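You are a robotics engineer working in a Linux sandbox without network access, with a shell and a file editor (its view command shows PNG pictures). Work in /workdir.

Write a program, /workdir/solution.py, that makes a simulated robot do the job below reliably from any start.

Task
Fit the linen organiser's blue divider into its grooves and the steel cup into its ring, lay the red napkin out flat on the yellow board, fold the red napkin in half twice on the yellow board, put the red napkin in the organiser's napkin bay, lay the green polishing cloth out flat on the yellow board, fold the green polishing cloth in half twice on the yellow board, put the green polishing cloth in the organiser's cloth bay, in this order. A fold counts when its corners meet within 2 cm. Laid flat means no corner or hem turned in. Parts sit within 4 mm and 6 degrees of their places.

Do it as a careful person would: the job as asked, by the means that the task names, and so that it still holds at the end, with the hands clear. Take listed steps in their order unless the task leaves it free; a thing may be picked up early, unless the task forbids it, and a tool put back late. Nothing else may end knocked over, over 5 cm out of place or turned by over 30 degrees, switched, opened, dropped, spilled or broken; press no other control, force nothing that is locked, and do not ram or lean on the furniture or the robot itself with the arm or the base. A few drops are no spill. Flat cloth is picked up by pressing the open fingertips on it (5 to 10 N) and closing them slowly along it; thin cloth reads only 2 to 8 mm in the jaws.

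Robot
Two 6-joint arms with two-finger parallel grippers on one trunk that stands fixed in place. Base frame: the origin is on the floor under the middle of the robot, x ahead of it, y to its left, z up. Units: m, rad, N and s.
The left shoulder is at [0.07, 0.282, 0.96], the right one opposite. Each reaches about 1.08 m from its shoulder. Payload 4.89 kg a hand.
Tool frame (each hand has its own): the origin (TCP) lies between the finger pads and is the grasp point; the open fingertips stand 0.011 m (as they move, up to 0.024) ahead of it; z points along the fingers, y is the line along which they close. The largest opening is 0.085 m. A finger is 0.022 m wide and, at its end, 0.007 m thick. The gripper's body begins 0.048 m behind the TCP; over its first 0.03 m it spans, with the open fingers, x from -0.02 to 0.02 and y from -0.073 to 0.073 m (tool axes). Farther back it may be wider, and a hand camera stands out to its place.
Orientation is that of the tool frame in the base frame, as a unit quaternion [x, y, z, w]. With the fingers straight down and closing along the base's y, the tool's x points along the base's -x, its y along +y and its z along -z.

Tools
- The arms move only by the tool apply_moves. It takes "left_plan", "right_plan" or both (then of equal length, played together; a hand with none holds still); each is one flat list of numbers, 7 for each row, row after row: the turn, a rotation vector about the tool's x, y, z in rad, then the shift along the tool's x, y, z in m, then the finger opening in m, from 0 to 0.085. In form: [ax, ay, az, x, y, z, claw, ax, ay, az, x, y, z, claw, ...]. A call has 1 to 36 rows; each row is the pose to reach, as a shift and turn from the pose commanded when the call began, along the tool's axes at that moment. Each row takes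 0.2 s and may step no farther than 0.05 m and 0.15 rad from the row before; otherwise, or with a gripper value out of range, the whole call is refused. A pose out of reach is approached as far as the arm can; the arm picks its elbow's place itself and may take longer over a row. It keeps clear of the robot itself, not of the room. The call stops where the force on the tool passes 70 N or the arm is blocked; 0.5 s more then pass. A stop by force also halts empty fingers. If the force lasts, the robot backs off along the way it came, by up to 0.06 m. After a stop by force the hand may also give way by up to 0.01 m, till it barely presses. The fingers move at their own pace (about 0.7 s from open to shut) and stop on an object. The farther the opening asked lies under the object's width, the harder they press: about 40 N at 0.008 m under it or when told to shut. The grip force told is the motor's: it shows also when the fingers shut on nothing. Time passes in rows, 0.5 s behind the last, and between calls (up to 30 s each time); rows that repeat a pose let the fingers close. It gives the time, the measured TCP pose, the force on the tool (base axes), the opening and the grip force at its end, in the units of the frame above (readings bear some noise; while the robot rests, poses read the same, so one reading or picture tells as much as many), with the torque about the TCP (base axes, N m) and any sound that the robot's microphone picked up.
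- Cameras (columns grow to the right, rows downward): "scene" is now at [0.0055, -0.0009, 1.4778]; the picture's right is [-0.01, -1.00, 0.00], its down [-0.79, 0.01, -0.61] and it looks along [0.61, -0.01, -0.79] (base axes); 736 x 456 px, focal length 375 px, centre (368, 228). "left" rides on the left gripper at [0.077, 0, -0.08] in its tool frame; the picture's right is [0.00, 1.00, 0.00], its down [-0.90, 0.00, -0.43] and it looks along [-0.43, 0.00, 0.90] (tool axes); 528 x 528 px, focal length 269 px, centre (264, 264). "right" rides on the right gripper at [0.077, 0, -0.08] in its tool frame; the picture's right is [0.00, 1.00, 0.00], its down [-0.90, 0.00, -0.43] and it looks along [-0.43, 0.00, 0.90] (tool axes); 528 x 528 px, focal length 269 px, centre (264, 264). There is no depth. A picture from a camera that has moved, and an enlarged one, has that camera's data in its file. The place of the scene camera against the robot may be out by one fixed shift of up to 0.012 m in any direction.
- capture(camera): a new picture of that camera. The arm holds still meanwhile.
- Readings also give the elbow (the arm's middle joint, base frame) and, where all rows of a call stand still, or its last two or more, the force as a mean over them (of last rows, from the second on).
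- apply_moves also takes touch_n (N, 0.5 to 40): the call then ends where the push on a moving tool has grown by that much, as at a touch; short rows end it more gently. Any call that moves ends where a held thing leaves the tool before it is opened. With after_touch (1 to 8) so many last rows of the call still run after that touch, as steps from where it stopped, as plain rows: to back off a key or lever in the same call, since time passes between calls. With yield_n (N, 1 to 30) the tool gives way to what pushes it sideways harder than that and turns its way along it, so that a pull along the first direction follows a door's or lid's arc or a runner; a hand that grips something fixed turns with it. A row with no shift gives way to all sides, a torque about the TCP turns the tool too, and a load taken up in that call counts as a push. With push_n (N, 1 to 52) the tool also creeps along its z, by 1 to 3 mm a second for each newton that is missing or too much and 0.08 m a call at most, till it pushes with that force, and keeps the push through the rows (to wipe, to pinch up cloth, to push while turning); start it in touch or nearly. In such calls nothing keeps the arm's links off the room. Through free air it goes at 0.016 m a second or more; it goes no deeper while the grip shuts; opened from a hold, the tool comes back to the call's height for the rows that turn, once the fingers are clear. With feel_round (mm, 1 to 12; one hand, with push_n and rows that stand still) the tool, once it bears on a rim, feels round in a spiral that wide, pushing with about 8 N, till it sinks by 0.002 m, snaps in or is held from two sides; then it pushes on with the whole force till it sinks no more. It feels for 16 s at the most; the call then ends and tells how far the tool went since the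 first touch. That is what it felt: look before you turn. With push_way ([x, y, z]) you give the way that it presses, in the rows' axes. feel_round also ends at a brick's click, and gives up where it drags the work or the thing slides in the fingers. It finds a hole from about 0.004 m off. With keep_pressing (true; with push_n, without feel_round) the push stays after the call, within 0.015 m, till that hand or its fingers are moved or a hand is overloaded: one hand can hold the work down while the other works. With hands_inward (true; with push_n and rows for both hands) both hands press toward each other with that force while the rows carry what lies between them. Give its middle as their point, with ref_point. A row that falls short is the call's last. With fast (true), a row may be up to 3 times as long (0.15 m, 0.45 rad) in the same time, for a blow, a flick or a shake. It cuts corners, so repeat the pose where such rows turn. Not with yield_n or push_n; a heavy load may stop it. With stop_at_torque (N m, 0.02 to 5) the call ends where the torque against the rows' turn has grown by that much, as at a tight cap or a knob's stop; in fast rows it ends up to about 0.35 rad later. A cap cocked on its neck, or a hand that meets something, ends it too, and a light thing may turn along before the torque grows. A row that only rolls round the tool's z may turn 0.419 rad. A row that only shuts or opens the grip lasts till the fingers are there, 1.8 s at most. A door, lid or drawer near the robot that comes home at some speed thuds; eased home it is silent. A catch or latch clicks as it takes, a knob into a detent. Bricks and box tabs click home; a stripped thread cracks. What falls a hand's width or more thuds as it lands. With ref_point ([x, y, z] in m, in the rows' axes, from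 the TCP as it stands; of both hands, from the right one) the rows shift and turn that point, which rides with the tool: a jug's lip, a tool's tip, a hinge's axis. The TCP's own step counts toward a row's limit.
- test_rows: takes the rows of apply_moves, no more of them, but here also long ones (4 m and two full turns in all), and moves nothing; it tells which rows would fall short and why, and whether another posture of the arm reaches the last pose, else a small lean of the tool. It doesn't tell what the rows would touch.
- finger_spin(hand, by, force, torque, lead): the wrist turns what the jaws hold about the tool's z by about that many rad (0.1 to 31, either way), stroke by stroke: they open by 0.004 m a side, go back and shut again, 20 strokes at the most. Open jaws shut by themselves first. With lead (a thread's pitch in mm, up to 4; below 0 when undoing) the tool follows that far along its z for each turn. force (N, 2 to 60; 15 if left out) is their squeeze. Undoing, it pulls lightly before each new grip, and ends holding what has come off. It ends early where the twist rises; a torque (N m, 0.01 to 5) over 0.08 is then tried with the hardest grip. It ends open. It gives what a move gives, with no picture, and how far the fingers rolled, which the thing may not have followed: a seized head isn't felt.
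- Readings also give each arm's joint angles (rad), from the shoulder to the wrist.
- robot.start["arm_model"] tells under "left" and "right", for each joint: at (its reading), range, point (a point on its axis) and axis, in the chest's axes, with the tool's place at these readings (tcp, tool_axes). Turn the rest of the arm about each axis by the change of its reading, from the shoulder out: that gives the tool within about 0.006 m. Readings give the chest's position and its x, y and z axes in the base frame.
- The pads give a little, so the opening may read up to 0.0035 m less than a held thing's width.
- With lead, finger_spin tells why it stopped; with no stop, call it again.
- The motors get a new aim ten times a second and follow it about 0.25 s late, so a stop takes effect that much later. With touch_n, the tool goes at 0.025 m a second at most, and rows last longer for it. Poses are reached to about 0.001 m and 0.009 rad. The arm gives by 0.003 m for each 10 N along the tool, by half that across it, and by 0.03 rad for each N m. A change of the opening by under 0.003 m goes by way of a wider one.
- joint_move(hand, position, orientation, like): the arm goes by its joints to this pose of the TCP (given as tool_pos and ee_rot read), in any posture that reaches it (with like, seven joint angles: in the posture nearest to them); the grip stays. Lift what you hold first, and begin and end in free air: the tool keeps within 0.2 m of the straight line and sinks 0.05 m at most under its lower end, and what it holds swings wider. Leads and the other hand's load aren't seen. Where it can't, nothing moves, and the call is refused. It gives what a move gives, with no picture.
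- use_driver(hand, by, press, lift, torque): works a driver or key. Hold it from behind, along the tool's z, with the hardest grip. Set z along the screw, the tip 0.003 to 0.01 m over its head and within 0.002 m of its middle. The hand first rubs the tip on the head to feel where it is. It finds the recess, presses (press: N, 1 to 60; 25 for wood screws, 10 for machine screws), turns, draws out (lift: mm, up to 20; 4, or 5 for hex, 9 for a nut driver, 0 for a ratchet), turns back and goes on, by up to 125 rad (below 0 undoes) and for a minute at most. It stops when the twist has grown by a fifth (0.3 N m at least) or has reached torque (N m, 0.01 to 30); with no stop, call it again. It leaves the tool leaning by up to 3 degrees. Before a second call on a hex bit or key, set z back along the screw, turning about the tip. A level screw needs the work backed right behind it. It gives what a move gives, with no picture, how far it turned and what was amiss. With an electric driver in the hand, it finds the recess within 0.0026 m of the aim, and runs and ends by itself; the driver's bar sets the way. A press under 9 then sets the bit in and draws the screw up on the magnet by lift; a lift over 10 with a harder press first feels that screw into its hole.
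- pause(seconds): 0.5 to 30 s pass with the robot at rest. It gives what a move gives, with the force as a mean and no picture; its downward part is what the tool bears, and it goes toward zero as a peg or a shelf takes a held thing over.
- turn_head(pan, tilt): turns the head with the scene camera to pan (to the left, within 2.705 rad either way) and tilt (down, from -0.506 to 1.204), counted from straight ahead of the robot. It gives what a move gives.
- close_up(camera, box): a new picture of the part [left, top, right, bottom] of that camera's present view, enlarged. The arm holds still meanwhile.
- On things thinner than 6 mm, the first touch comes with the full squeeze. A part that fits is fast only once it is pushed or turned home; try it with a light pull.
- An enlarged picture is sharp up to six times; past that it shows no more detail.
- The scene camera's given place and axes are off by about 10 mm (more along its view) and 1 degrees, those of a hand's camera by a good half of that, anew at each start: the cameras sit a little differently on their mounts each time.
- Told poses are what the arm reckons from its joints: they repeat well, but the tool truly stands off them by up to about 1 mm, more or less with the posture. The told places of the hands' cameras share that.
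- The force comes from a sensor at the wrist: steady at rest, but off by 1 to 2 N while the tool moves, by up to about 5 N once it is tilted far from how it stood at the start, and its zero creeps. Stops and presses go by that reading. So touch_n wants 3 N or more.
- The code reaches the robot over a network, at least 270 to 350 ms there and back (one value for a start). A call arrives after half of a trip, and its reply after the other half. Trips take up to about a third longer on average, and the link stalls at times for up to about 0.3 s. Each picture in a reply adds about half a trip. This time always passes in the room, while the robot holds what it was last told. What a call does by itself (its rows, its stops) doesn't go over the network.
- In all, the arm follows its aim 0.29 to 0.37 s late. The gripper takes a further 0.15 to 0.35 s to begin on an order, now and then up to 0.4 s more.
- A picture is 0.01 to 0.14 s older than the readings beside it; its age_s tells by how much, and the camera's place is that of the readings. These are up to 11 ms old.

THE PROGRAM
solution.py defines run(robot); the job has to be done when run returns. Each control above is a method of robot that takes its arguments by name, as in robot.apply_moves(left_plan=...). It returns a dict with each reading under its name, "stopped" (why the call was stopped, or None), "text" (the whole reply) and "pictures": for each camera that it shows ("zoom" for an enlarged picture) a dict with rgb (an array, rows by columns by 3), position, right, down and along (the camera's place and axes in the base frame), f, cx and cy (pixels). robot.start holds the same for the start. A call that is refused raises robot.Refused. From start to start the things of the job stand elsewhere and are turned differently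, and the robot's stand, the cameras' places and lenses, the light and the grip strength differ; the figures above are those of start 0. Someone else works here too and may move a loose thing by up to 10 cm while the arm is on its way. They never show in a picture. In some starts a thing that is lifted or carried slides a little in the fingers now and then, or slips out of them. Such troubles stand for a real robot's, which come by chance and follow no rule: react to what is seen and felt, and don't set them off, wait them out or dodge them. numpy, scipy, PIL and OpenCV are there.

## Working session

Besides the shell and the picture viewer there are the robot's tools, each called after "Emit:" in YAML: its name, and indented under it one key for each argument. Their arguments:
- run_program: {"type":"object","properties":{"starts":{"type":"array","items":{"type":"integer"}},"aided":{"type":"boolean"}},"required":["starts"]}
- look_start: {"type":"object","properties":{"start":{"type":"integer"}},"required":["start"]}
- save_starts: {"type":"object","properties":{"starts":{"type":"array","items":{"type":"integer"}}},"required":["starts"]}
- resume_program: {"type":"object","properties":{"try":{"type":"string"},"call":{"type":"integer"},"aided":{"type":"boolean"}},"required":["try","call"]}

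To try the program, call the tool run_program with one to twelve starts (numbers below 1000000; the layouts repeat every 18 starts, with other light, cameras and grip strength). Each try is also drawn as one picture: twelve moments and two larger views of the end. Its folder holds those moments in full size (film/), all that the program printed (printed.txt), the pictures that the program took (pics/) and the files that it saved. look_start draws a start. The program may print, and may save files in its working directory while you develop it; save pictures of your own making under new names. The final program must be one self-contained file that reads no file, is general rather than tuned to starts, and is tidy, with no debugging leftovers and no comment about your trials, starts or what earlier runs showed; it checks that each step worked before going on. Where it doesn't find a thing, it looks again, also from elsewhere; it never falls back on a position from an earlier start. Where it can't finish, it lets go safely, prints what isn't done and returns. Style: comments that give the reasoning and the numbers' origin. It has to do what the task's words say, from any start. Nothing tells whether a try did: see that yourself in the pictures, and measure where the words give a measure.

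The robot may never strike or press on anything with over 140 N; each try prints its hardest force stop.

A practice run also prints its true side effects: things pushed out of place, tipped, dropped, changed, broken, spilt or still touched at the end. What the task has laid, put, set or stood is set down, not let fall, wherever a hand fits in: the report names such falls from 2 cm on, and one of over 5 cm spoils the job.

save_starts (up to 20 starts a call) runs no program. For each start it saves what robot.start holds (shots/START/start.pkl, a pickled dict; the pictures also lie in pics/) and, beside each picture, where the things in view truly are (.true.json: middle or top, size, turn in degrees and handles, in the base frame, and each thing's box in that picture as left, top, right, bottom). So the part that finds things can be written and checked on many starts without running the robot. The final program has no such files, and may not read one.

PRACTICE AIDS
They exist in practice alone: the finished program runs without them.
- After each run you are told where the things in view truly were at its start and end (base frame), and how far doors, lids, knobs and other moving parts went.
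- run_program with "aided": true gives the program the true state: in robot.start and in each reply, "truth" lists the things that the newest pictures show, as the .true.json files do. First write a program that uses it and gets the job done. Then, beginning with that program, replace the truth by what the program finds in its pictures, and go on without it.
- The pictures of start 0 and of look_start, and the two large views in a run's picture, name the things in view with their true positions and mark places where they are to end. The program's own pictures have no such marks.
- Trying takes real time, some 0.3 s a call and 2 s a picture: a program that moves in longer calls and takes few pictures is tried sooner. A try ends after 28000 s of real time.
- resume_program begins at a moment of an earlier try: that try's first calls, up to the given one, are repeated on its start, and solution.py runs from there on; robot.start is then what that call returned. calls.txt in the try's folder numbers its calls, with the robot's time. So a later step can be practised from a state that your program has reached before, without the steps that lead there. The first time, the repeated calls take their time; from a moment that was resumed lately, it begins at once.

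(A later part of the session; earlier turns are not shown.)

Emit:
run_program:
  starts: [238,239,240,241,242,243,244,245,246,247,248,249]

```text
start 238: the program ran to its end; ended at 839 s after 323 calls; force stops 0; side effects: none; picture: runs/093_start238/film.png
truly, at the start (base frame, m): divider middle [0.794, 0.06, 0.773], turned -46.0 degrees; straw cup middle [0.697, 0.147, 0.775], turned 146.0 degrees; red napkin middle [0.44, 0.053, 0.741], its own corners [[0.257, 0.052, 0.741], [0.434, -0.124, 0.74], [0.614, 0.053, 0.745], [0.437, 0.228, 0.741]], 100% lying open; yellow board top [0.651, -0.081, 0.744], turned -45.0 degrees; organiser's napkin bay top [0.799, -0.3, 0.745], turned -45.0 degrees; green polishing cloth middle [0.549, 0.229, 0.739], its own corners [[0.387, 0.23, 0.69], [0.514, 0.048, 0.741], [0.727, 0.202, 0.741], [0.571, 0.402, 0.718]], 99% lying open; organiser's cloth bay top [0.922, -0.177, 0.745], turned -45.0 degrees; divider rest middle [0.794, 0.06, 0.75], turned -46.0 degrees; measure leaflet middle [0.885, 0.459, 0.873], turned 45.0 degrees; valve spring middle [0.933, 0.099, 0.763], turned 135.0 degrees; plunger middle [0.99, 0.156, 0.777], turned 135.0 degrees
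truly, at the end (base frame, m): divider middle [0.86, -0.238, 0.772], turned -45.0 degrees; straw cup middle [0.881, -0.054, 0.78], turned 134.0 degrees; red napkin middle [0.791, -0.3, 0.749], its own corners [[0.88, -0.3, 0.747], [0.873, -0.305, 0.748], [0.871, -0.298, 0.749], [0.873, -0.299, 0.746]], 27% lying open; yellow board top [0.651, -0.081, 0.744], turned -45.0 degrees; organiser's napkin bay top [0.799, -0.3, 0.745], turned -45.0 degrees; green polishing cloth middle [0.933, -0.182, 0.75], its own corners [[0.932, -0.092, 0.748], [0.936, -0.097, 0.749], [0.932, -0.099, 0.75], [0.933, -0.099, 0.746]], 28% lying open; organiser's cloth bay top [0.922, -0.177, 0.745], turned -45.0 degrees; linen organiser middle [0.84, -0.217, 0.757], turned -45.0 degrees

start 239: the program ran to its end; ended at 824 s after 321 calls; force stops 0; side effects: none; picture: runs/093_start239/film.png
truly, at the start (base frame, m): divider middle [0.833, -0.058, 0.773], turned -44.0 degrees; straw cup middle [0.792, 0.057, 0.775], turned -61.0 degrees; red napkin middle [0.436, -0.057, 0.739], its own corners [[0.256, -0.037, 0.73], [0.433, -0.208, 0.694], [0.607, -0.079, 0.748], [0.452, 0.116, 0.741]], 100% lying open; yellow board top [0.686, -0.187, 0.744], turned -45.0 degrees; organiser's napkin bay top [0.834, -0.406, 0.745], turned -45.0 degrees; green polishing cloth middle [0.574, 0.106, 0.74], its own corners [[0.385, 0.086, 0.733], [0.585, -0.077, 0.747], [0.754, 0.123, 0.741], [0.567, 0.275, 0.708]], 100% lying open; organiser's cloth bay top [0.957, -0.283, 0.745], turned -45.0 degrees; measure leaflet middle [0.92, 0.353, 0.873], turned 45.0 degrees; divider rest middle [0.833, -0.058, 0.75], turned -44.0 degrees; valve spring middle [0.969, -0.007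, 0.763], turned 135.0 degrees; plunger middle [1.025, 0.049, 0.777], turned 135.0 degrees
truly, at the end (base frame, m): divider middle [0.896, -0.345, 0.772], turned -45.0 degrees; straw cup middle [0.915, -0.16, 0.78], turned -77.0 degrees; red napkin middle [0.827, -0.403, 0.748], its own corners [[0.918, -0.405, 0.746], [0.911, -0.409, 0.747], [0.905, -0.404, 0.75], [0.908, -0.403, 0.746]], 28% lying open; yellow board top [0.686, -0.187, 0.744], turned -45.0 degrees; organiser's napkin bay top [0.834, -0.406, 0.745], turned -45.0 degrees; green polishing cloth middle [0.97, -0.287, 0.75], its own corners [[0.969, -0.195, 0.748], [0.973, -0.2, 0.749], [0.967, -0.204, 0.75], [0.968, -0.202, 0.746]], 29% lying open; organiser's cloth bay top [0.957, -0.283, 0.745], turned -45.0 degrees; linen organiser middle [0.875, -0.324, 0.757], turned -45.0 degrees

start 240: the program ran to its end; ended at 823 s after 314 calls; force stops 0; side effects: none; picture: runs/093_start240/film.png
truly, at the start (base frame, m): divider middle [0.799, 0.198, 0.773], turned -44.0 degrees; straw cup middle [0.707, 0.283, 0.775], turned 127.0 degrees; red napkin middle [0.408, 0.184, 0.739], its own corners [[0.239, 0.186, 0.706], [0.419, 0.014, 0.717], [0.58, 0.193, 0.748], [0.394, 0.358, 0.74]], 100% lying open; yellow board top [0.651, 0.061, 0.744], turned -45.0 degrees; organiser's napkin bay top [0.799, -0.158, 0.745], turned -45.0 degrees; green polishing cloth middle [0.553, 0.373, 0.739], its own corners [[0.373, 0.362, 0.711], [0.542, 0.189, 0.743], [0.733, 0.37, 0.741], [0.561, 0.546, 0.715]], 99% lying open; organiser's cloth bay top [0.922, -0.035, 0.745], turned -45.0 degrees; measure leaflet middle [0.885, 0.6, 0.873], turned 45.0 degrees; divider rest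 middle [0.799, 0.198, 0.75], turned -44.0 degrees; linen organiser middle [0.84, -0.076, 0.757], turned -45.0 degrees; valve spring middle [0.933, 0.24, 0.763], turned 135.0 degrees; plunger middle [0.99, 0.297, 0.777], turned 135.0 degrees
truly, at the end (base frame, m): divider middle [0.861, -0.096, 0.772], turned -45.0 degrees; straw cup middle [0.881, 0.088, 0.78], turned 117.0 degrees; red napkin middle [0.79, -0.157, 0.75], its own corners [[0.874, -0.155, 0.747], [0.869, -0.165, 0.748], [0.87, -0.156, 0.751], [0.872, -0.154, 0.746]], 27% lying open; yellow board top [0.651, 0.061, 0.744], turned -45.0 degrees; organiser's napkin bay top [0.799, -0.158, 0.745], turned -45.0 degrees; green polishing cloth middle [0.928, -0.042, 0.749], its own corners [[0.923, 0.049, 0.748], [0.927, 0.045, 0.749], [0.921, 0.042, 0.75], [0.924, 0.041, 0.746]], 28% lying open; organiser's cloth bay top [0.922, -0.035, 0.745], turned -45.0 degrees; linen organiser middle [0.84, -0.076, 0.757], turned -45.0 degrees

start 241: the program ran to its end; ended at 881 s after 344 calls; force stops 0; side effects: none; picture: runs/093_start241/film.png
truly, at the start (base frame, m): divider middle [0.829, -0.052, 0.773], turned -42.0 degrees; straw cup middle [0.739, 0.035, 0.775], turned 137.0 degrees; red napkin middle [0.437, -0.04, 0.739], its own corners [[0.266, -0.015, 0.711], [0.409, -0.199, 0.705], [0.606, -0.074, 0.749], [0.467, 0.133, 0.741]], 100% lying open; yellow board top [0.686, -0.187, 0.744], turned -45.0 degrees; organiser's napkin bay top [0.834, -0.406, 0.745], turned -45.0 degrees; green polishing cloth middle [0.591, 0.119, 0.74], its own corners [[0.413, 0.13, 0.707], [0.561, -0.063, 0.742], [0.771, 0.095, 0.741], [0.61, 0.292, 0.717]], 100% lying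 open; organiser's cloth bay top [0.957, -0.283, 0.745], turned -45.0 degrees; measure leaflet middle [0.92, 0.353, 0.873], turned 45.0 degrees
truly, at the end (base frame, m): divider middle [0.897, -0.344, 0.772], turned -45.0 degrees; straw cup middle [0.918, -0.16, 0.78], turned 127.0 degrees; red napkin middle [0.826, -0.398, 0.749], its own corners [[0.914, -0.397, 0.746], [0.911, -0.403, 0.747], [0.905, -0.398, 0.752], [0.905, -0.39, 0.746]], 29% lying open; yellow board top [0.686, -0.187, 0.744], turned -45.0 degrees; organiser's napkin bay top [0.835, -0.406, 0.745], turned -45.0 degrees; green polishing cloth middle [0.97, -0.289, 0.75], its own corners [[0.966, -0.199, 0.748], [0.973, -0.205, 0.749], [0.962, -0.204, 0.751], [0.967, -0.205, 0.746]], 28% lying open; organiser's cloth bay top [0.958, -0.283, 0.745], turned -45.0 degrees; linen organiser middle [0.876, -0.324, 0.757], turned -45.0 degrees

start 242: the program ran to its end; ended at 945 s after 366 calls; force stops 0; side effects: none; picture: runs/093_start242/film.png
truly, at the start (base frame, m): divider middle [0.911, 0.092, 0.773], turned -51.0 degrees; straw cup middle [0.788, 0.189, 0.775], turned 136.0 degrees; red napkin middle [0.517, 0.116, 0.74], its own corners [[0.341, 0.119, 0.717], [0.5, -0.06, 0.739], [0.69, 0.106, 0.741], [0.527, 0.288, 0.729]], 100% lying open; yellow board top [0.757, -0.045, 0.744], turned -45.0 degrees; organiser's napkin bay top [0.905, -0.264, 0.745], turned -45.0 degrees; green polishing cloth middle [0.656, 0.266, 0.739], its own corners [[0.473, 0.259, 0.716], [0.647, 0.082, 0.742], [0.837, 0.263, 0.741], [0.666, 0.436, 0.71]], 100% lying open; organiser's cloth bay top [1.028, -0.141, 0.745], turned -45.0 degrees; divider rest middle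 [0.911, 0.092, 0.75], turned -51.0 degrees; measure leaflet middle [0.991, 0.494, 0.873], turned 45.0 degrees
truly, at the end (base frame, m): divider middle [0.97, -0.204, 0.772], turned -45.0 degrees; straw cup middle [0.99, -0.018, 0.78], turned 125.0 degrees; red napkin middle [0.903, -0.265, 0.749], its own corners [[0.99, -0.263, 0.747], [0.985, -0.27, 0.748], [0.982, -0.265, 0.749], [0.984, -0.264, 0.746]], 28% lying open; yellow board top [0.757, -0.045, 0.744], turned -45.0 degrees; organiser's napkin bay top [0.907, -0.265, 0.745], turned -45.0 degrees; green polishing cloth middle [1.041, -0.148, 0.749], its own corners [[1.04, -0.056, 0.748], [1.046, -0.059, 0.75], [1.039, -0.065, 0.751], [1.042, -0.065, 0.746]], 30% lying open; organiser's cloth bay top [1.031, -0.142, 0.745], turned -45.0 degrees; linen organiser middle [0.948, -0.182, 0.757], turned -45.0 degrees

start 243: the program ran to its end; ended at 897 s after 342 calls; force stops 0; side effects: none; picture: runs/093_start243/film.png
truly, at the start (base frame, m): divider middle [0.881, 0.128, 0.773], turned -49.0 degrees; straw cup middle [0.762, 0.244, 0.775], turned 134.0 degrees; red napkin middle [0.473, 0.136, 0.74], its own corners [[0.292, 0.144, 0.733], [0.462, -0.035, 0.721], [0.646, 0.126, 0.746], [0.481, 0.31, 0.736]], 100% lying open; yellow board top [0.721, -0.01, 0.744], turned -45.0 degrees; organiser's napkin bay top [0.87, -0.229, 0.745], turned -45.0 degrees; green polishing cloth middle [0.612, 0.293, 0.739], its own corners [[0.424, 0.276, 0.73], [0.62, 0.11, 0.745], [0.792, 0.307, 0.741], [0.611, 0.458, 0.703]], 99% lying open; organiser's cloth bay top [0.993, -0.106, 0.745], turned -45.0 degrees
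truly, at the end (base frame, m): divider middle [0.931, -0.168, 0.772], turned -45.0 degrees; straw cup middle [0.951, 0.017, 0.78], turned 138.0 degrees; red napkin middle [0.86, -0.224, 0.75], its own corners [[0.946, -0.221, 0.747], [0.94, -0.229, 0.748], [0.94, -0.222, 0.749], [0.943, -0.223, 0.746]], 28% lying open; yellow board top [0.721, -0.01, 0.744], turned -45.0 degrees; organiser's napkin bay top [0.87, -0.229, 0.745], turned -45.0 degrees; green polishing cloth middle [1.005, -0.111, 0.749], its own corners [[1.003, -0.019, 0.748], [1.007, -0.022, 0.749], [1.0, -0.029, 0.751], [1.002, -0.028, 0.746]], 29% lying open; organiser's cloth bay top [0.993, -0.106, 0.745], turned -45.0 degrees; linen organiser middle [0.91, -0.147, 0.757], turned -45.0 degrees

start 244: the program ran to its end; ended at 866 s after 329 calls; force stops 0; side effects: none; picture: runs/093_start244/film.png
truly, at the start (base frame, m): divider middle [0.873, 0.197, 0.773], turned -35.0 degrees; straw cup middle [0.781, 0.291, 0.775], turned 131.0 degrees; red napkin middle [0.486, 0.181, 0.74], its own corners [[0.324, 0.174, 0.699], [0.504, 0.006, 0.732], [0.657, 0.204, 0.747], [0.459, 0.354, 0.74]], 100% lying open; yellow board top [0.721, 0.061, 0.744], turned -45.0 degrees; organiser's napkin bay top [0.87, -0.158, 0.745], turned -45.0 degrees; green polishing cloth middle [0.616, 0.353, 0.74], its own corners [[0.426, 0.345, 0.734], [0.615, 0.169, 0.746], [0.797, 0.359, 0.741], [0.61, 0.532, 0.724]], 100% lying open; organiser's cloth bay top [0.993, -0.035, 0.745], turned -45.0 degrees; linen organiser middle [0.91, -0.076, 0.757], turned -45.0 degrees; measure leaflet middle [0.956, 0.6, 0.873], turned 45.0 degrees; divider rest middle [0.873, 0.197, 0.75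], turned -35.0 degrees
truly, at the end (base frame, m): divider middle [0.931, -0.097, 0.772], turned -45.0 degrees; straw cup middle [0.951, 0.088, 0.78], turned 133.0 degrees; red napkin middle [0.857, -0.153, 0.75], its own corners [[0.941, -0.155, 0.746], [0.938, -0.162, 0.748], [0.939, -0.155, 0.752], [0.937, -0.149, 0.746]], 28% lying open; yellow board top [0.721, 0.061, 0.744], turned -45.0 degrees; organiser's napkin bay top [0.87, -0.158, 0.745], turned -45.0 degrees; green polishing cloth middle [0.999, -0.044, 0.753], its own corners [[0.993, 0.045, 0.747], [1.008, 0.037, 0.749], [0.999, 0.04, 0.75], [1.002, 0.037, 0.746]], 27% lying open; organiser's cloth bay top [0.993, -0.035, 0.745], turned -45.0 degrees; linen organiser middle [0.91, -0.076, 0.757], turned -45.0 degrees

start 245: the program ran to its end; ended at 835 s after 322 calls; force stops 0; side effects: none; picture: runs/093_start245/film.png
truly, at the start (base frame, m): divider middle [0.793, -0.017, 0.773], turned -44.0 degrees; straw cup middle [0.706, 0.089, 0.775], turned 134.0 degrees; red napkin middle [0.441, -0.019, 0.741], its own corners [[0.259, -0.011, 0.741], [0.426, -0.196, 0.739], [0.615, -0.029, 0.745], [0.447, 0.156, 0.741]], 100% lying open; yellow board top [0.651, -0.151, 0.744], turned -45.0 degrees; organiser's napkin bay top [0.799, -0.371, 0.745], turned -45.0 degrees; green polishing cloth middle [0.555, 0.155, 0.74], its own corners [[0.375, 0.159, 0.711], [0.534, -0.028, 0.742], [0.734, 0.139, 0.741], [0.565, 0.329, 0.718]], 100% lying open; organiser's cloth bay top [0.922, -0.247, 0.745], turned -45.0 degrees; linen organiser middle [0.84, -0.288, 0.757], turned -45.0 degrees; divider rest middle [0.793, -0.017, 0.75], turned -44.0 degrees
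truly, at the end (base frame, m): divider middle [0.861, -0.309, 0.772], turned -45.0 degrees; straw cup middle [0.88, -0.124, 0.78], turned 121.0 degrees; red napkin middle [0.783, -0.367, 0.752], its own corners [[0.868, -0.374, 0.746], [0.862, -0.382, 0.747], [0.865, -0.371, 0.75], [0.859, -0.368, 0.746]], 27% lying open; yellow board top [0.651, -0.151, 0.744], turned -45.0 degrees; organiser's napkin bay top [0.799, -0.371, 0.745], turned -45.0 degrees; green polishing cloth middle [0.932, -0.252, 0.75], its own corners [[0.929, -0.16, 0.748], [0.933, -0.163, 0.75], [0.926, -0.169, 0.753], [0.93, -0.167, 0.746]], 28% lying open; organiser's cloth bay top [0.922, -0.247, 0.745], turned -45.0 degrees; linen organiser middle [0.84, -0.288, 0.757], turned -45.0 degrees

start 246: the program ran to its end; ended at 893 s after 330 calls; force stops 0; side effects: none; picture: runs/093_start246/film.png
truly, at the start (base frame, m): divider middle [0.795, 0.131, 0.773], turned -45.0 degrees; straw cup middle [0.759, 0.242, 0.775], turned -103.0 degrees; red napkin middle [0.402, 0.125, 0.739], its own corners [[0.22, 0.147, 0.735], [0.391, -0.031, 0.699], [0.573, 0.101, 0.748], [0.421, 0.298, 0.741]], 100% lying open; yellow board top [0.651, -0.01, 0.744], turned -45.0 degrees; organiser's napkin bay top [0.799, -0.229, 0.745], turned -45.0 degrees; green polishing cloth middle [0.574, 0.277, 0.741], its own corners [[0.384, 0.278, 0.742], [0.566, 0.093, 0.749], [0.756, 0.274, 0.741], [0.573, 0.459, 0.736]], 100% lying open; organiser's cloth bay top [0.922, -0.106, 0.745], turned -45.0 degrees; linen organiser middle [0.84, -0.147, 0.757], turned -45.0 degrees; divider rest middle [0.795, 0.131, 0.75], turned -45.0 degrees
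truly, at the end (base frame, m): divider middle [0.861, -0.168, 0.772], turned -45.0 degrees; straw cup middle [0.881, 0.017, 0.78], turned -101.0 degrees; red napkin middle [0.791, -0.228, 0.749], its own corners [[0.881, -0.231, 0.746], [0.876, -0.234, 0.747], [0.869, -0.228, 0.75], [0.872, -0.225, 0.746]], 28% lying open; yellow board top [0.651, -0.01, 0.744], turned -45.0 degrees; organiser's napkin bay top [0.799, -0.229, 0.745], turned -45.0 degrees; green polishing cloth middle [0.933, -0.111, 0.749], its own corners [[0.924, -0.019, 0.748], [0.932, -0.024, 0.749], [0.926, -0.028, 0.75], [0.926, -0.025, 0.746]], 28% lying open; organiser's cloth bay top [0.922, -0.106, 0.745], turned -45.0 degrees; linen organiser middle [0.84, -0.147, 0.757], turned -45.0 degrees

start 247: the program ran to its end; ended at 904 s after 337 calls; force stops 0; side effects: none; picture: runs/093_start247/film.png
truly, at the start (base frame, m): divider middle [0.826, 0.169, 0.773], turned -39.0 degrees; straw cup middle [0.732, 0.253, 0.775], turned 137.0 degrees; red napkin middle [0.433, 0.167, 0.739], its own corners [[0.251, 0.179, 0.734], [0.425, 0.002, 0.71], [0.605, 0.154, 0.746], [0.443, 0.341, 0.738]], 100% lying open; yellow board top [0.686, 0.025, 0.744], turned -45.0 degrees; organiser's napkin bay top [0.834, -0.194, 0.745], turned -45.0 degrees; green polishing cloth middle [0.593, 0.34, 0.739], its own corners [[0.408, 0.34, 0.721], [0.581, 0.156, 0.742], [0.774, 0.335, 0.741], [0.595, 0.504, 0.705]], 100% lying open; organiser's cloth bay top [0.957, -0.071, 0.745], turned -45.0 degrees; divider rest middle [0.826, 0.169, 0.75], turned -39.0 degrees; linen organiser middle [0.875, -0.111, 0.757], turned -45.0 degrees
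truly, at the end (base frame, m): divider middle [0.897, -0.131, 0.772], turned -45.0 degrees; straw cup middle [0.918, 0.054, 0.78], turned 142.0 degrees; red napkin middle [0.828, -0.187, 0.749], its own corners [[0.916, -0.185, 0.747], [0.912, -0.193, 0.747], [0.905, -0.188, 0.75], [0.908, -0.181, 0.746]], 28% lying open; yellow board top [0.686, 0.025, 0.744], turned -45.0 degrees; organiser's napkin bay top [0.835, -0.193, 0.745], turned -45.0 degrees; green polishing cloth middle [0.968, -0.078, 0.75], its own corners [[0.966, 0.013, 0.748], [0.972, 0.009, 0.749], [0.966, 0.008, 0.75], [0.967, 0.005, 0.746]], 28% lying open; organiser's cloth bay top [0.958, -0.07, 0.745], turned -45.0 degrees; linen organiser middle [0.876, -0.111, 0.757], turned -45.0 degrees

start 248: the program ran to its end; ended at 883 s after 350 calls; force stops 0; side effects: none; picture: runs/093_start248/film.png
truly, at the start (base frame, m): divider middle [0.866, 0.052, 0.773], turned -47.0 degrees; straw cup middle [0.788, 0.214, 0.775], turned -17.0 degrees; red napkin middle [0.467, 0.05, 0.738], its own corners [[0.296, 0.069, 0.71], [0.47, -0.106, 0.698], [0.638, 0.038, 0.747], [0.473, 0.224, 0.74]], 98% lying open; yellow board top [0.721, -0.081, 0.744], turned -45.0 degrees; organiser's napkin bay top [0.87, -0.3, 0.745], turned -45.0 degrees; green polishing cloth middle [0.609, 0.184, 0.741], its own corners [[0.419, 0.199, 0.738], [0.585, 0.0, 0.746], [0.789, 0.166, 0.741], [0.623, 0.366, 0.741]], 100% lying open; organiser's cloth bay top [0.993, -0.177, 0.745], turned -45.0 degrees; linen organiser middle [0.91, -0.217, 0.757], turned -45.0 degrees
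truly, at the end (base frame, m): divider middle [0.932, -0.239, 0.772], turned -45.0 degrees; straw cup middle [0.951, -0.054, 0.78], turned -28.0 degrees; red napkin middle [0.855, -0.299, 0.752], its own corners [[0.941, -0.309, 0.746], [0.934, -0.315, 0.747], [0.935, -0.304, 0.749], [0.931, -0.3, 0.746]], 26% lying open; yellow board top [0.721, -0.081, 0.744], turned -45.0 degrees; organiser's napkin bay top [0.87, -0.3, 0.745], turned -45.0 degrees; green polishing cloth middle [1.0, -0.193, 0.75], its own corners [[1.001, -0.103, 0.746], [1.005, -0.106, 0.749], [0.999, -0.106, 0.749], [1.008, -0.114, 0.746]], 29% lying open; organiser's cloth bay top [0.993, -0.177, 0.745], turned -45.0 degrees; linen organiser middle [0.91, -0.218, 0.757], turned -45.0 degrees

start 249: the program ran to its end; ended at 877 s after 335 calls; force stops 0; side effects: none; picture: runs/093_start249/film.png
truly, at the start (base frame, m): divider middle [0.795, 0.131, 0.773], turned -45.0 degrees; straw cup middle [0.694, 0.227, 0.775], turned 135.0 degrees; red napkin middle [0.384, 0.131, 0.737], its own corners [[0.214, 0.138, 0.705], [0.395, -0.032, 0.708], [0.556, 0.133, 0.741], [0.382, 0.298, 0.719]], 96% lying open; yellow board top [0.651, -0.01, 0.744], turned -45.0 degrees; organiser's napkin bay top [0.799, -0.229, 0.745], turned -45.0 degrees; green polishing cloth middle [0.533, 0.282, 0.739], its own corners [[0.35, 0.28, 0.715], [0.519, 0.098, 0.742], [0.713, 0.275, 0.741], [0.541, 0.46, 0.722]], 100% lying open; organiser's cloth bay top [0.922, -0.106, 0.745], turned -45.0 degrees; divider rest middle [0.795, 0.131, 0.75], turned -45.0 degrees; measure leaflet middle [0.885, 0.529, 0.873], turned 45.0 degrees; valve spring middle [0.933, 0.17, 0.763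], turned 135.0 degrees; plunger middle [0.99, 0.226, 0.777], turned 135.0 degrees; drying board middle [0.993, 0.166, 0.756], turned 45.0 degrees; linen organiser middle [0.84, -0.147, 0.757], turned -45.0 degrees; chamber seal middle [0.993, 0.11, 0.761], turned 135.0 degrees
truly, at the end (base frame, m): divider middle [0.862, -0.167, 0.772], turned -45.0 degrees; straw cup middle [0.881, 0.018, 0.78], turned 141.0 degrees; red napkin middle [0.791, -0.228, 0.751], its own corners [[0.877, -0.226, 0.747], [0.87, -0.236, 0.748], [0.87, -0.23, 0.749], [0.871, -0.227, 0.746]], 27% lying open; yellow board top [0.651, -0.01, 0.744], turned -45.0 degrees; organiser's napkin bay top [0.799, -0.229, 0.745], turned -45.0 degrees; green polishing cloth middle [0.933, -0.112, 0.75], its own corners [[0.933, -0.022, 0.748], [0.938, -0.026, 0.749], [0.931, -0.028, 0.75], [0.934, -0.029, 0.746]], 28% lying open; organiser's cloth bay top [0.923, -0.106, 0.745], turned -45.0 degrees; linen organiser middle [0.84, -0.146, 0.757], turned -45.0 degrees
```

```bash
cd /workdir; ls runs | grep '^093'; cmp solution.py runs/093_start238/solution.py && echo same; ls runs/093_start238 runs/093_start238/pics | head -60; wc -l runs/093_start*/calls.txt; cat runs/093_start*/printed.txt | head -40
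```

```text
093_start238
093_start239
093_start240
093_start241
093_start242
093_start243
093_start244
093_start245
093_start246
093_start247
093_start248
093_start249
same
runs/093_start238:
calls.txt
film
film.png
pics
printed.txt
solution.py

runs/093_start238/pics:
000_left.json
000_left.png
000_right.json
000_right.png
000_scene.json
000_scene.png
001_scene.json
001_scene.png
012_right.json
012_right.png
014_right.json
014_right.png
017_right.json
017_right.png
020_right.json
020_right.png
022_right.json
022_right.png
025_right.json
025_right.png
029_left.json
029_left.png
031_left.json
031_left.png
034_left.json
034_left.png
038_left.json
038_left.png
041_left.json
041_left.png
043_left.json
043_left.png
053_left.json
053_left.png
057_right.json
057_right.png
065_right.json
065_right.png
085_right.json
085_right.png
089_left.json
089_left.png
091_left.json
091_left.png
094_left.json
094_left.png
115_left.json
115_left.png
117_left.json
117_left.png
120_right.json
  323 runs/093_start238/calls.txt
  321 runs/093_start239/calls.txt
  314 runs/093_start240/calls.txt
  344 runs/093_start241/calls.txt
  366 runs/093_start242/calls.txt
  342 runs/093_start243/calls.txt
  329 runs/093_start244/calls.txt
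  322 runs/093_start245/calls.txt
  330 runs/093_start246/calls.txt
  337 runs/093_start247/calls.txt
  350 runs/093_start248/calls.txt
  335 runs/093_start249/calls.txt
 4013 total
```

```bash
cd /workdir; sed -n 1,60p runs/093_start242/calls.txt | cut -c1-220
```

```text
1 0.2 s capture
2 4.0 s apply_moves
3 5.5 s turn_head
4 5.8 s capture
5 7.5 s turn_head
6 8.0 s capture
7 9.9 s turn_head
8 10.2 s capture
9 12.5 s turn_head
10 12.8 s capture
11 15.8 s apply_moves
12 18.9 s apply_moves
13 21.9 s apply_moves
14 24.6 s apply_moves
15 26.6 s apply_moves
16 29.4 s apply_moves
17 29.7 s capture
18 32.1 s apply_moves
19 32.4 s capture
20 36.8 s apply_moves
21 37.1 s capture
22 43.9 s apply_moves
23 44.2 s capture
24 46.5 s apply_moves
25 46.9 s capture
26 51.3 s apply_moves
27 51.6 s capture
28 55.4 s apply_moves
29 59.6 s apply_moves
30 59.9 s capture
31 64.3 s apply_moves
32 64.6 s capture
33 69.0 s apply_moves
34 69.3 s capture
35 77.7 s apply_moves
36 79.5 s apply_moves
37 79.8 s capture
38 86.6 s apply_moves
39 86.9 s capture
40 89.9 s apply_moves
41 90.2 s capture
42 92.8 s apply_moves
43 99.1 s apply_moves
44 102.3 s apply_moves
45 103.6 s apply_moves
46 108.4 s apply_moves
47 112.2 s apply_moves
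48 112.5 s capture
49 119.1 s apply_moves
50 119.5 s capture
51 121.1 s apply_moves
52 124.1 s apply_moves
53 126.1 s apply_moves
54 127.7 s apply_moves
55 131.8 s apply_moves
56 132.1 s capture
57 134.1 s apply_moves
58 135.9 s apply_moves
59 138.1 s apply_moves
60 140.3 s apply_moves
```

```bash
cd /workdir; cat solution.py | sed -n 1,480p
```

```text
"""Stock the linen organiser: fit the divider and the cup, then fold and stow both cloths.

All places are in the board frame. Its origin is the middle of the yellow board's top, u points to
the organiser, v runs from the napkin bay to the cloth bay, and z is up. A hand's pose is the point
where its shut fingertips meet, with the tool's axes as the columns of a matrix.
"""
from functools import partial
from itertools import product

import cv2
import numpy as np
from scipy.spatial.transform import Rotation

U, V, UP = np.eye(3)
LEFT, RIGHT = 'left', 'right'
HANDS = (LEFT, RIGHT)

# The things' own measures (m).
BOARD = np.array([.152, .147])      # half sizes
TABLE = -.004                       # the board is 4 mm thick
LABEL = np.array([.060, .022])      # half sizes of the label on each bay's floor
DIVIDER = np.array([.0825, .0025, .0275])   # half sizes
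DIVIDER_FOOT = .002                 # its lower edge while it stands in its rest
CUP_RADIUS, CUP_HEIGHT = .025, .070
CLOTHS = {'red': .25, 'green': .26}         # both are squares
# The organiser, measured from the middle between its grooves.
FLOOR, WALL, RING_TOP = .001, .031, .024
LABELS = {'red': -.090 * V, 'green': .090 * V}
BAYS = {'red': -.087 * V, 'green': .087 * V}
RING = np.array([-.1172, .1440, 0])

# The gripper (m).
OPEN = .085
FINGER = .007                       # a finger's thickness at its end
TIP = .024                          # the shut fingertips, ahead of the TCP
CAMERA = np.array([.077, 0, -.080 - TIP])   # the hand camera, from the shut fingertips
WRIST = .266                        # the wrist, behind the shut fingertips
ROWS = 36                           # the most that one call takes


class Unfinished(Exception):
    """A step could not be done, in spite of its retries."""


def unit(v):
    return np.asarray(v, float) / np.linalg.norm(v)


def flat(p):
    return np.array([p[0], p[1], 0.])


def spin(axis, angle):
    return Rotation.from_rotvec(unit(axis) * angle).as_matrix()


def bearing(v):
    return float(np.arctan2(v[1], v[0]))


def wrap(angle, period=2 * np.pi):
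    return (angle + period / 2) % period - period / 2


def heading(way, lean=0.):
    """Tool axes with the fingers down, closing across `way`, and the camera looking along it.

    A positive lean swings the fingers toward `way`.
    """
    x = -unit(flat(way))
    return np.column_stack([x, np.cross(-UP, x), -UP]) @ spin(-V, lean)


def ground(point):
    """The height of what lies under a point: the board or the table."""
    return 0. if (np.abs(point[:2]) < BOARD).all() else TABLE


def fit(residuals, guess, spread, gates):
    """Gauss-Newton fit that trusts `guess` within `spread`. Residuals that are nan or over a gate are ignored."""
    guess, spread = np.array(guess, float), np.array(spread, float)
    x = guess.copy()
    for gate in gates:
        r = residuals(x)
        slopes = np.nan_to_num(np.column_stack([(residuals(x + step * 1e-3) - r) * 1e3 for step in np.diag(spread)]))
        r = np.nan_to_num(r, nan=gate)
        weights = np.clip(1 - (r / gate) ** 2, 0, 1) ** 2 / gate ** 2
        x = x - spread * np.linalg.solve(slopes.T @ (slopes * weights[:, None]) + np.eye(len(x)),
                                         slopes.T @ (weights * r) + (x - guess) / spread)
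    return x


# ---------------------------------------------------------------- moving

class Arm:
    """One arm's kinematics in the base frame, from the model that the robot gives at the start."""

    def __init__(self, model, chest, chest_axes):
        live = [i for i, axis in enumerate(model['axis']) if np.any(axis)]
        self.rest = np.array(model['at'])[live]
        self.limits = np.array(model['range'])[live]
        self.points = np.array(model['point'])[live] @ chest_axes + chest
        self.axes = np.array([unit(model['axis'][i]) for i in live]) @ chest_axes
        self.tcp = np.array(model['tcp']) @ chest_axes + chest
        self.tool = (np.array(model['tool_axes']) @ chest_axes).T

    def forward(self, angles):
        R, shift, points, axes = np.eye(3), np.zeros(3), [], []
        turns = Rotation.from_rotvec(self.axes * (angles - self.rest)[:, None]).as_matrix()
        for turn, point, axis in zip(turns, self.points, self.axes):
            points.append(R @ point + shift)
            axes.append(R @ axis)
            shift = shift + R @ (point - turn @ point)
            R = R @ turn
        return R @ self.tcp + shift, R @ self.tool, np.array(points), np.array(axes)

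    def reaches(self, tcp, R):
        """Whether the pose has a posture with the elbow still bent and no joint at its stop."""
        angles = self.rest.copy()
        for _ in range(30):
            at, turned, points, axes = self.forward(angles)
            error = np.r_[tcp - at, Rotation.from_matrix(R @ turned.T).as_rotvec() * .3]
            if np.linalg.norm(error) < 3e-4:
                angles[5] = wrap(angles[5])
                slack = min((angles - self.limits[:, 0]).min(), (self.limits[:, 1] - angles).min())
                return angles[2] > .25 and slack > .05
            J = np.c_[np.cross(axes, at - points), axes * .3].T
            step = J.T @ np.linalg.solve(J @ J.T + 1e-4 * np.eye(6), error)
            angles += step * min(1, .5 / np.abs(step).max())
            angles[2] = max(angles[2], .02)
        return False


class Hands:
    """Both arms, moved in the board frame. A goal is (point, axes, opening); None keeps a part."""

    PARKS = {LEFT: (np.array([-.40, .10, .19]), heading(U)), RIGHT: (np.array([.08, -.30, .19]), heading(V))}
    CLEAR = .10     # fingertips this high pass over everything on the work table

    def __init__(self, robot):
        self.robot = robot
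        self.last = dict(robot.start)
        self.origin, self.axes = np.zeros(3), np.eye(3)
        self.offset = {hand: np.zeros(3) for hand in HANDS}     # where a tool truly stands, from its reading
        chest = np.array(self.last['chest position']), np.array(self.last['chest axes'])
        self.arms = {hand: Arm(self.last['arm_model'][hand], *chest) for hand in HANDS}
        self.claw = {hand: min(OPEN, self.gap(hand)) for hand in HANDS}

    def call(self, control, **arguments):
        reply = getattr(self.robot, control)(**arguments)
        self.last.update(reply)
        return reply

    def local(self, point):
        return (np.array(point) - self.origin) @ self.axes

    def rot(self, hand):
        return self.axes.T @ Rotation.from_quat(self.last[hand + '_ee_rot']).as_matrix()

    def pos(self, hand):
        return self.local(self.last[hand + '_tool_pos']) + self.offset[hand] + self.rot(hand)[:, 2] * TIP

    def gap(self, hand):
        return self.last[hand + '_finger_gap']

    def holds(self, hand):
        """Shut on nothing, the fingers read 0; one layer of cloth reads 1.5 mm."""
        return self.claw[hand] == 0 and self.gap(hand) > .0005

    def force(self, hand):
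        return np.array(self.last[hand + '_ft_force']) @ self.axes

    def reaches(self, hand, point, R):
        return self.arms[hand].reaches(self.origin + self.axes @ (point - R[:, 2] * TIP), self.axes @ R)

    def outward(self, hand, point):
        """The level way from the arm's first joint to the point."""
        return flat(point - self.local(self.arms[hand].points[0]))

    def down(self, hand):
        """Straight down, in the hand's axes."""
        return [float(x) for x in -self.rot(hand)[2]]

    def play(self, paths, **options):
        """Run each hand's list of goals as rows. Returns why it stopped early, or None."""
        count = max(map(len, paths.values()))
        for first in range(0, count, ROWS):
            plans = {}
            for hand, path in paths.items():
                if first and np.linalg.norm(path[min(first, len(path)) - 1][0] - self.pos(hand)) > .03:
                    return 'out of reach'
                R0 = self.rot(hand)
                tcp = self.pos(hand) - R0[:, 2] * TIP
                rows = []
                for point, R, claw in (path + path[-1:] * (count - len(path)))[first:first + ROWS]:
                    rows += [*Rotation.from_matrix(R0.T @ R).as_rotvec(), *(point - R[:, 2] * TIP - tcp) @ R0, claw]
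                    self.claw[hand] = claw
                plans[hand + '_plan'] = [float(x) for x in rows]
            stopped = self.call('apply_moves', **plans, **options)['stopped']
            if stopped:
                return stopped
        return None

    def split(self, hand, point, R):
        """The tool's axes as a heading angle and a tilt vector.

        The wrist cannot roll through the heading that faces the arm's own base, so the angle is
        counted from the opposite one. The wrist stands 0.127 m beside the plane of the arm.
        """
        hinge = np.cross(-UP, R[:, 2])
        sine = np.linalg.norm(hinge)
        tilt = hinge / max(sine, 1e-9) * np.arctan2(sine, -R[2, 2])
        way = -(Rotation.from_rotvec(-tilt).as_matrix() @ R)[:, 0]
        out = self.outward(hand, point - R[:, 2] * WRIST)
        middle = bearing(out) + (1 if hand == LEFT else -1) * np.arcsin(.127 / np.linalg.norm(out))
        return np.r_[middle + wrap(bearing(way) - middle), tilt]

    def go(self, goals, step=.04, turn=.13, hold=0, **options):
        """Move the hands together along straight lines through their goals, then hold for some rows.

        `step` and `turn` are a row's; the robot allows 0.05 m and 0.15 rad.
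        """
        goals = {hand: goal if isinstance(goal, list) else [goal] for hand, goal in goals.items()}
        paths = {hand: [(self.pos(hand), self.rot(hand), self.claw[hand])] for hand in goals}
        for leg in range(max(map(len, goals.values()))):
            legs, rows = {}, 1
            for hand, goal in goals.items():
                a = paths[hand][-1]
                b = [old if new is None else new for old, new in zip(a, goal[min(leg, len(goal) - 1)])]
                start = self.split(hand, *a[:2])
                change = self.split(hand, *b[:2]) - start
                angle = np.linalg.norm(change)
                rows = max(rows, (np.linalg.norm(b[0] - a[0]) + TIP * angle) / step, angle / turn)
                legs[hand] = a[0], b[0] - a[0], start, change, b[2]
            rows = int(np.ceil(rows))
            for hand, (point, shift, start, change, claw) in legs.items():
                for part in np.arange(1, rows + 1) / rows:
                    angle, *tilt = start + change * part
                    R = Rotation.from_rotvec(tilt).as_matrix() @ heading([np.cos(angle), np.sin(angle)])
                    paths[hand].append((point + shift * part, R, claw))
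        return self.play({hand: path[1:] + path[-1:] * hold for hand, path in paths.items()}, **options)

    def travel(self, goals, hold=1):
        """Go up, across and down to each hand's goal."""
        def raised(point):
            return flat(point) + UP * max(point[2], self.CLEAR)
        for inward in (0, .03):     # a stretched arm can rise only if it also draws in
            starts = {hand: self.pos(hand) - unit(self.outward(hand, self.pos(hand))) * inward for hand in goals}
            stopped = self.go({hand: [(raised(starts[hand]), None, None), (raised(point), R, claw), (point, R, claw)]
                               for hand, (point, R, claw) in goals.items()}, step=.045, hold=hold)
            if stopped and stopped != 'out of reach' and 'left the tool' not in stopped:
                raise Unfinished('an arm was stopped on its way: ' + stopped)
            if all(np.linalg.norm(self.pos(hand) - goal[0]) < .03 for hand, goal in goals.items()):
                return

    def park(self, *hands):
        away = [hand for hand in hands if np.linalg.norm(self.pos(hand) - self.PARKS[hand][0]) > .02]
        if away:
            self.travel({hand: (*self.PARKS[hand], OPEN) for hand in away}, hold=0)

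    def grip(self, claw, *hands):
        self.claw.update({hand: claw for hand in hands})
        self.call('apply_moves', **{hand + '_plan': [0.] * 6 + [float(claw)] for hand in hands})

    def press(self, hand, force, rows, **options):
        """Creep straight down until the hand pushes with this force."""
        return self.play({hand: [(self.pos(hand), self.rot(hand), self.claw[hand])] * rows},
                         push_n=force, push_way=self.down(hand), **options)


# ---------------------------------------------------------------- seeing

# Hue range (degrees) and least saturation; wide enough for the cameras' colour casts.
# The blue limit leaves out the pale blue of the next table.
COLOURS = {'yellow': (40, 72, .24), 'red': (-20, 16, .42), 'green': (110, 180, .20), 'blue': (190, 235, .34)}


def disc(radius):
    return cv2.getStructuringElement(cv2.MORPH_ELLIPSE, (2 * radius + 1,) * 2)


def blobs(mask):
    """The outer contours in a mask, largest first."""
    found = cv2.findContours(mask.astype(np.uint8), cv2.RETR_EXTERNAL, cv2.CHAIN_APPROX_NONE)[0]
    return sorted((contour[:, 0] for contour in found), key=cv2.contourArea, reverse=True)


def rectangle(points):
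    """Middle, angle of the long side and (long, short) sizes of the least rectangle round the points."""
    middle, size, angle = cv2.minAreaRect(np.float32(points)[:, :2] * 1000)
    angle = np.radians(angle) + (np.pi / 2 if size[1] > size[0] else 0)
    return flat(middle) / 1000, wrap(angle, np.pi), np.sort(size)[::-1] / 1000


def edge_ways(image, grain):
    """Cosine and sine of the gradient's doubled angle, fading to 0 for slopes under `grain`.

    Doubled, because steel is lighter than its ground here and darker there.
    """
    image = cv2.GaussianBlur(image, (0, 0), .8)
    gu, gv = (cv2.Sobel(image, cv2.CV_32F, *order, scale=1 / 8) for order in ((1, 0), (0, 1)))
    power = (gu * gu + gv * gv + grain ** 2).sum(2)
    return (gu * gu - gv * gv).sum(2) / power, (2 * gu * gv).sum(2) / power


class View:
    """A picture with its camera, which `locate` sets in the board frame."""

    def __init__(self, camera, picture):
        self.camera, self.rgb, self.f = camera, picture['rgb'], picture['f']
        self.centre = np.array([picture['cx'], picture['cy']]) - .5
        self.told = np.array(picture['position']), np.column_stack([picture[k] for k in ('right', 'down', 'along')])
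        self.outlines, self.edges = {}, None

    def locate(self, origin, axes, mount):
        """`mount` is how the camera truly sits against its told place: a shift and a turn."""
        place, R = self.told
        self.place = (place + R @ mount[:3] - origin) @ axes
        self.R = axes.T @ R @ Rotation.from_rotvec(mount[3:]).as_matrix()
        return self

    def pixels(self, points):
        seen = (points - self.place) @ self.R
        return self.centre + self.f * seen[..., :2] / np.maximum(seen[..., 2:], 1e-3)

    def cast(self, pixels, z):
        """Where the pixels' rays meet the level plane at this height."""
        rays = np.c_[(pixels - self.centre) / self.f, np.ones(len(pixels))] @ self.R.T
        return self.place + rays * ((z - self.place[2]) / np.minimum(rays[:, 2:], -1e-3))

    def plan(self, image, z, middle, half, step):
        """The image as seen straight down on a level plane; columns follow u and rows follow v."""
        u, v = np.meshgrid(*(m + np.arange(-half, half + step / 2, step) for m in middle[:2]))
        where = self.pixels(np.dstack([u, v, np.full_like(u, z)])).astype(np.float32)
        return cv2.remap(np.float32(image), where[..., 0], where[..., 1], cv2.INTER_LINEAR)

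    def mask(self, colour):
        low, high, least = COLOURS[colour]
        smooth = cv2.GaussianBlur(np.float32(self.rgb) / 255, (0, 0), .8)
        hue, saturation, value = np.moveaxis(cv2.cvtColor(smooth, cv2.COLOR_RGB2HSV), -1, 0)
        return ((hue - low) % 360 < high - low) & (saturation > least) & (value > .15)

    def outline(self, colour):
        """Points where the colour falls to half its strength, to a quarter of a pixel."""
        if colour not in self.outlines:
            r, g, b = np.moveaxis(cv2.GaussianBlur(np.float32(self.rgb), (0, 0), .7), -1, 0)
            strength = {'yellow': g - b, 'red': r - g, 'green': g - r}[colour]
            inner = cv2.erode(np.float32(self.mask(colour)), disc(1))
            level = cv2.blur(strength * inner, (21, 21)) / np.maximum(cv2.blur(inner, (21, 21)), 1e-3)
            # The board and the labels are some 100 strong; dark things that the board lights are under 25.
            share = cv2.resize(np.where(level > 30, strength / np.maximum(level, 30), 0), None, fx=4, fy=4)
            edges = [(edge[::16] - 1.5) / 4 for edge in blobs(share > .5) if cv2.contourArea(edge) > 2000]
            self.outlines[colour] = self.within(np.vstack(edges + [np.zeros((0, 2))]))
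        return self.outlines[colour]

    def within(self, pixels):
        return pixels[((pixels > 3) & (pixels < np.array(self.rgb.shape[1::-1]) - 4)).all(1)]

    def outside(self, colour, z, middle, yaw, half):
        """The colour's outline on a plane, and how many pixels it lies outside a rectangle there."""
        points = self.cast(self.outline(colour), z)
        beyond = (np.abs(((points - middle) @ spin(UP, yaw))[:, :2]) - half).max(1)
        return points, beyond * self.f / np.linalg.norm(points - self.place, axis=1)

    def board_errors(self):
        """The cloths hide the board's -u edge, so that one is left out."""
        points, errors = self.outside('yellow', 0, 0, 0, BOARD)
        return np.where(points[:, 0] > -.09, errors, np.nan)

    def label_errors(self, organiser):
        middle, yaw = flat(organiser), organiser[2]
        return np.concatenate([self.outside(colour, FLOOR, middle + spin(UP, yaw) @ place, yaw, LABEL)[1]
                               for colour, place in LABELS.items()])

    def organiser_guess(self):
        """The organiser's (u, v, yaw) from a patch of the size of one of its labels, or None."""
        for colour, place in LABELS.items():
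            for edge in blobs(cv2.morphologyEx(np.uint8(self.mask(colour)), cv2.MORPH_CLOSE, disc(2)))[:8]:
                middle, yaw, size = rectangle(self.cast(edge, FLOOR))
                if np.abs(size / LABEL / 2 - 1).max() < .17 and middle[0] > BOARD[0] and abs(yaw) < .7:
                    return np.r_[(middle - spin(UP, yaw) @ place)[:2], yaw]
        return None

    def divider_errors(self, edge, middle, R):
        """How many pixels each edge point lies outside the outline of a divider in this pose."""
        signs = np.array([(a, b, c) for a in (-1, 1) for b in (-1, 1) for c in (-1, 1)])
        corners = self.pixels(middle + (signs * DIVIDER) @ R.T)
        hull = corners[cv2.convexHull(np.float32(corners), returnPoints=False)[:, 0]]
        sides = np.roll(hull, -1, 0) - hull
        normals = sides[:, ::-1] * [1, -1] / np.linalg.norm(sides, axis=1)[:, None]
        return (edge @ normals.T - (hull * normals).sum(1)).max(1)

    def divider_edge(self):
        pieces = [edge for edge in blobs(self.mask('blue')) if len(edge) > 60]
        return self.within(np.vstack(pieces + [np.zeros((0, 2))]))[::2]

    def upright_divider(self, foot):
        """The (u, v, yaw) of the divider, standing with its lower edge at this height, or None."""
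        edge, best = self.divider_edge(), (0, None)

        def errors(x):
            return self.divider_errors(edge, flat(x) + UP * (foot + DIVIDER[2]), spin(UP, x[2]))
        for piece in blobs(self.mask('blue'))[:3]:
            top = self.cast(piece, foot + 2 * DIVIDER[2])
            middle, yaw, size = rectangle(top)
            if not .09 < size[0] < .22:
                continue
            # Cast on the plane of the top edge, the side face falls toward the camera.
            away = spin(UP, yaw) @ V
            away *= np.sign(away @ (middle - self.place))
            middle = middle + away * (size[1] / 2 - DIVIDER[1])
            pose = fit(errors, [*middle[:2], yaw], [.03, .03, .2], (30, 20, 12, 8, 5, 3, 3, 3))
            best = max(best, ((np.abs(errors(pose)) < 2).sum() * 2 / len(piece), pose), key=lambda b: b[0])
        # The face that the yellow board lights may not show as blue, and then half the outline fits.
        return best[1] if best[0] > .33 else None

    def divider_ends(self, pose, foot):
        """Where the divider's top edge ends, along its length from `pose`; nan for an end out of view."""
        turn, along = spin(UP, pose[2]), np.arange(-.11, .11, .0002)
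        line = flat(pose) + UP * (foot + 2 * DIVIDER[2]) + np.outer(along, turn @ U)
        where = np.float32([self.pixels(line + turn @ V * side) for side in (-.001, 0, .001)])
        blue = cv2.remap(np.float32(self.rgb[..., 2]) - self.rgb[..., 0], where[..., 0], where[..., 1],
                         cv2.INTER_LINEAR, borderValue=np.nan).mean(0)
        ends = []
        for order in (slice(None), slice(None, None, -1)):
            strength = np.nan_to_num(blue[order])
            near = np.argmax(strength > 45)
            # Half way between the ground and the edge's own blue, 2 to 5 mm inside.
            level = (strength[near + 10:near + 25].mean() + strength[max(near - 20, 0)]) / 2 if near < 600 else np.inf
            first = np.argmax(strength > level)
            ends.append(along[order][first] if first > 10 and np.isfinite(blue[order][first - 10]) else np.nan)
        return np.array(ends)

    def cloth(self, colour, low=(-.5, -.4), high=(.17, .4), least=7000):
        """The outline of the largest piece of this cloth between two places, or None."""
        def above(mask):
            return np.uint8(self.plan(mask, .002, (0, 0), .5, .001) > .5)
        places = np.dstack(np.meshgrid(*[np.arange(-500, 501) / 1000] * 2))
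        piece = above(self.mask(colour)) & ((places > low) & (places < high)).all(2)
        piece = cv2.morphologyEx(cv2.morphologyEx(piece, cv2.MORPH_OPEN, disc(1)), cv2.MORPH_CLOSE, disc(9))
        # The green cloth has a pale border, 10 mm wide. On the board, a hem ends where the yellow begins.
        piece = cv2.dilate(piece, np.ones((21, 21) if colour == 'green' else (1, 1)))
        piece |= cv2.dilate(piece, disc(5)) & (np.abs(places) < BOARD - .003).all(2)
        piece &= ~above(np.any([self.mask(other) for other in COLOURS if other != colour], 0))
        edges = blobs(cv2.morphologyEx(piece, cv2.MORPH_OPEN, disc(1)))
        if edges and cv2.contourArea(edges[0]) > least:
            return np.c_[edges[0] / 1000 - .5, np.zeros(len(edges[0]))]
        return None

    def rim_scores(self, z, middle, half, step):
        """For each place in a square, the share of a circle of the cup's size that shows as an edge."""
        margin = int(round(CUP_RADIUS / step)) + 4
        ways = edge_ways(self.plan(np.sqrt(self.rgb / 255), z, middle, half + margin * step, step), 12 * step)
        u, v = np.meshgrid(*[np.arange(-margin, margin + 1) * step] * 2)
        ring = np.exp(-((np.hypot(u, v) - CUP_RADIUS + .0005) / .0012) ** 2)
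        angle = 2 * np.arctan2(v, u)
        scores = sum(cv2.filter2D(part, -1, np.float32(ring * wave(angle) / ring.sum()))
                     for part, wave in zip(ways, (np.cos, np.sin)))
        return scores[margin:-margin, margin:-margin]

    def side_scores(self, places, yaw):
        """For a cup that lies at each place, how well its two sides and two ends all show as edges."""
        if self.edges is None:
            self.edges = cv2.GaussianBlur(np.dstack(edge_ways(np.sqrt(np.float32(self.rgb) / 255), .012)), (0, 0), 1.2)
            # The green cloth's checks make rectangles of all sizes.
            self.edges[cv2.erode(cv2.dilate(np.uint8(self.mask('green')), disc(7)), disc(10)) > 0] = 0
        axis, side = spin(UP, yaw).T[:2]
        seen = self.place - places
        facing = np.arctan2(seen @ side, seen[:, 2])[:, None]
        grazing = np.arccos(CUP_RADIUS / np.hypot(seen @ side, seen[:, 2]))[:, None]
        run, ones = np.linspace(-.9, .9, 9)[None], np.ones((1, 9))
        scores = []
        for along, around in [(run, ones), (run, -ones), (ones, run * .8), (-ones, run * .8)]:
            angle = (facing + grazing * around)[..., None]
            line = self.pixels(places[:, None] + axis * along[..., None] * CUP_HEIGHT / 2
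                               + (side * np.sin(angle) + UP * np.cos(angle)) * CUP_RADIUS).astype(np.float32)
            way = np.gradient(line[..., 0] + 1j * line[..., 1], axis=1)
            found = cv2.remap(self.edges, line[..., 0], line[..., 1], cv2.INTER_LINEAR) @ [1, 1j]
            scores.append(-(found / (way / np.abs(way)) ** 2).real.mean(1))
        return (np.mean(scores, 0) + np.min(scores, 0)) / 2
```

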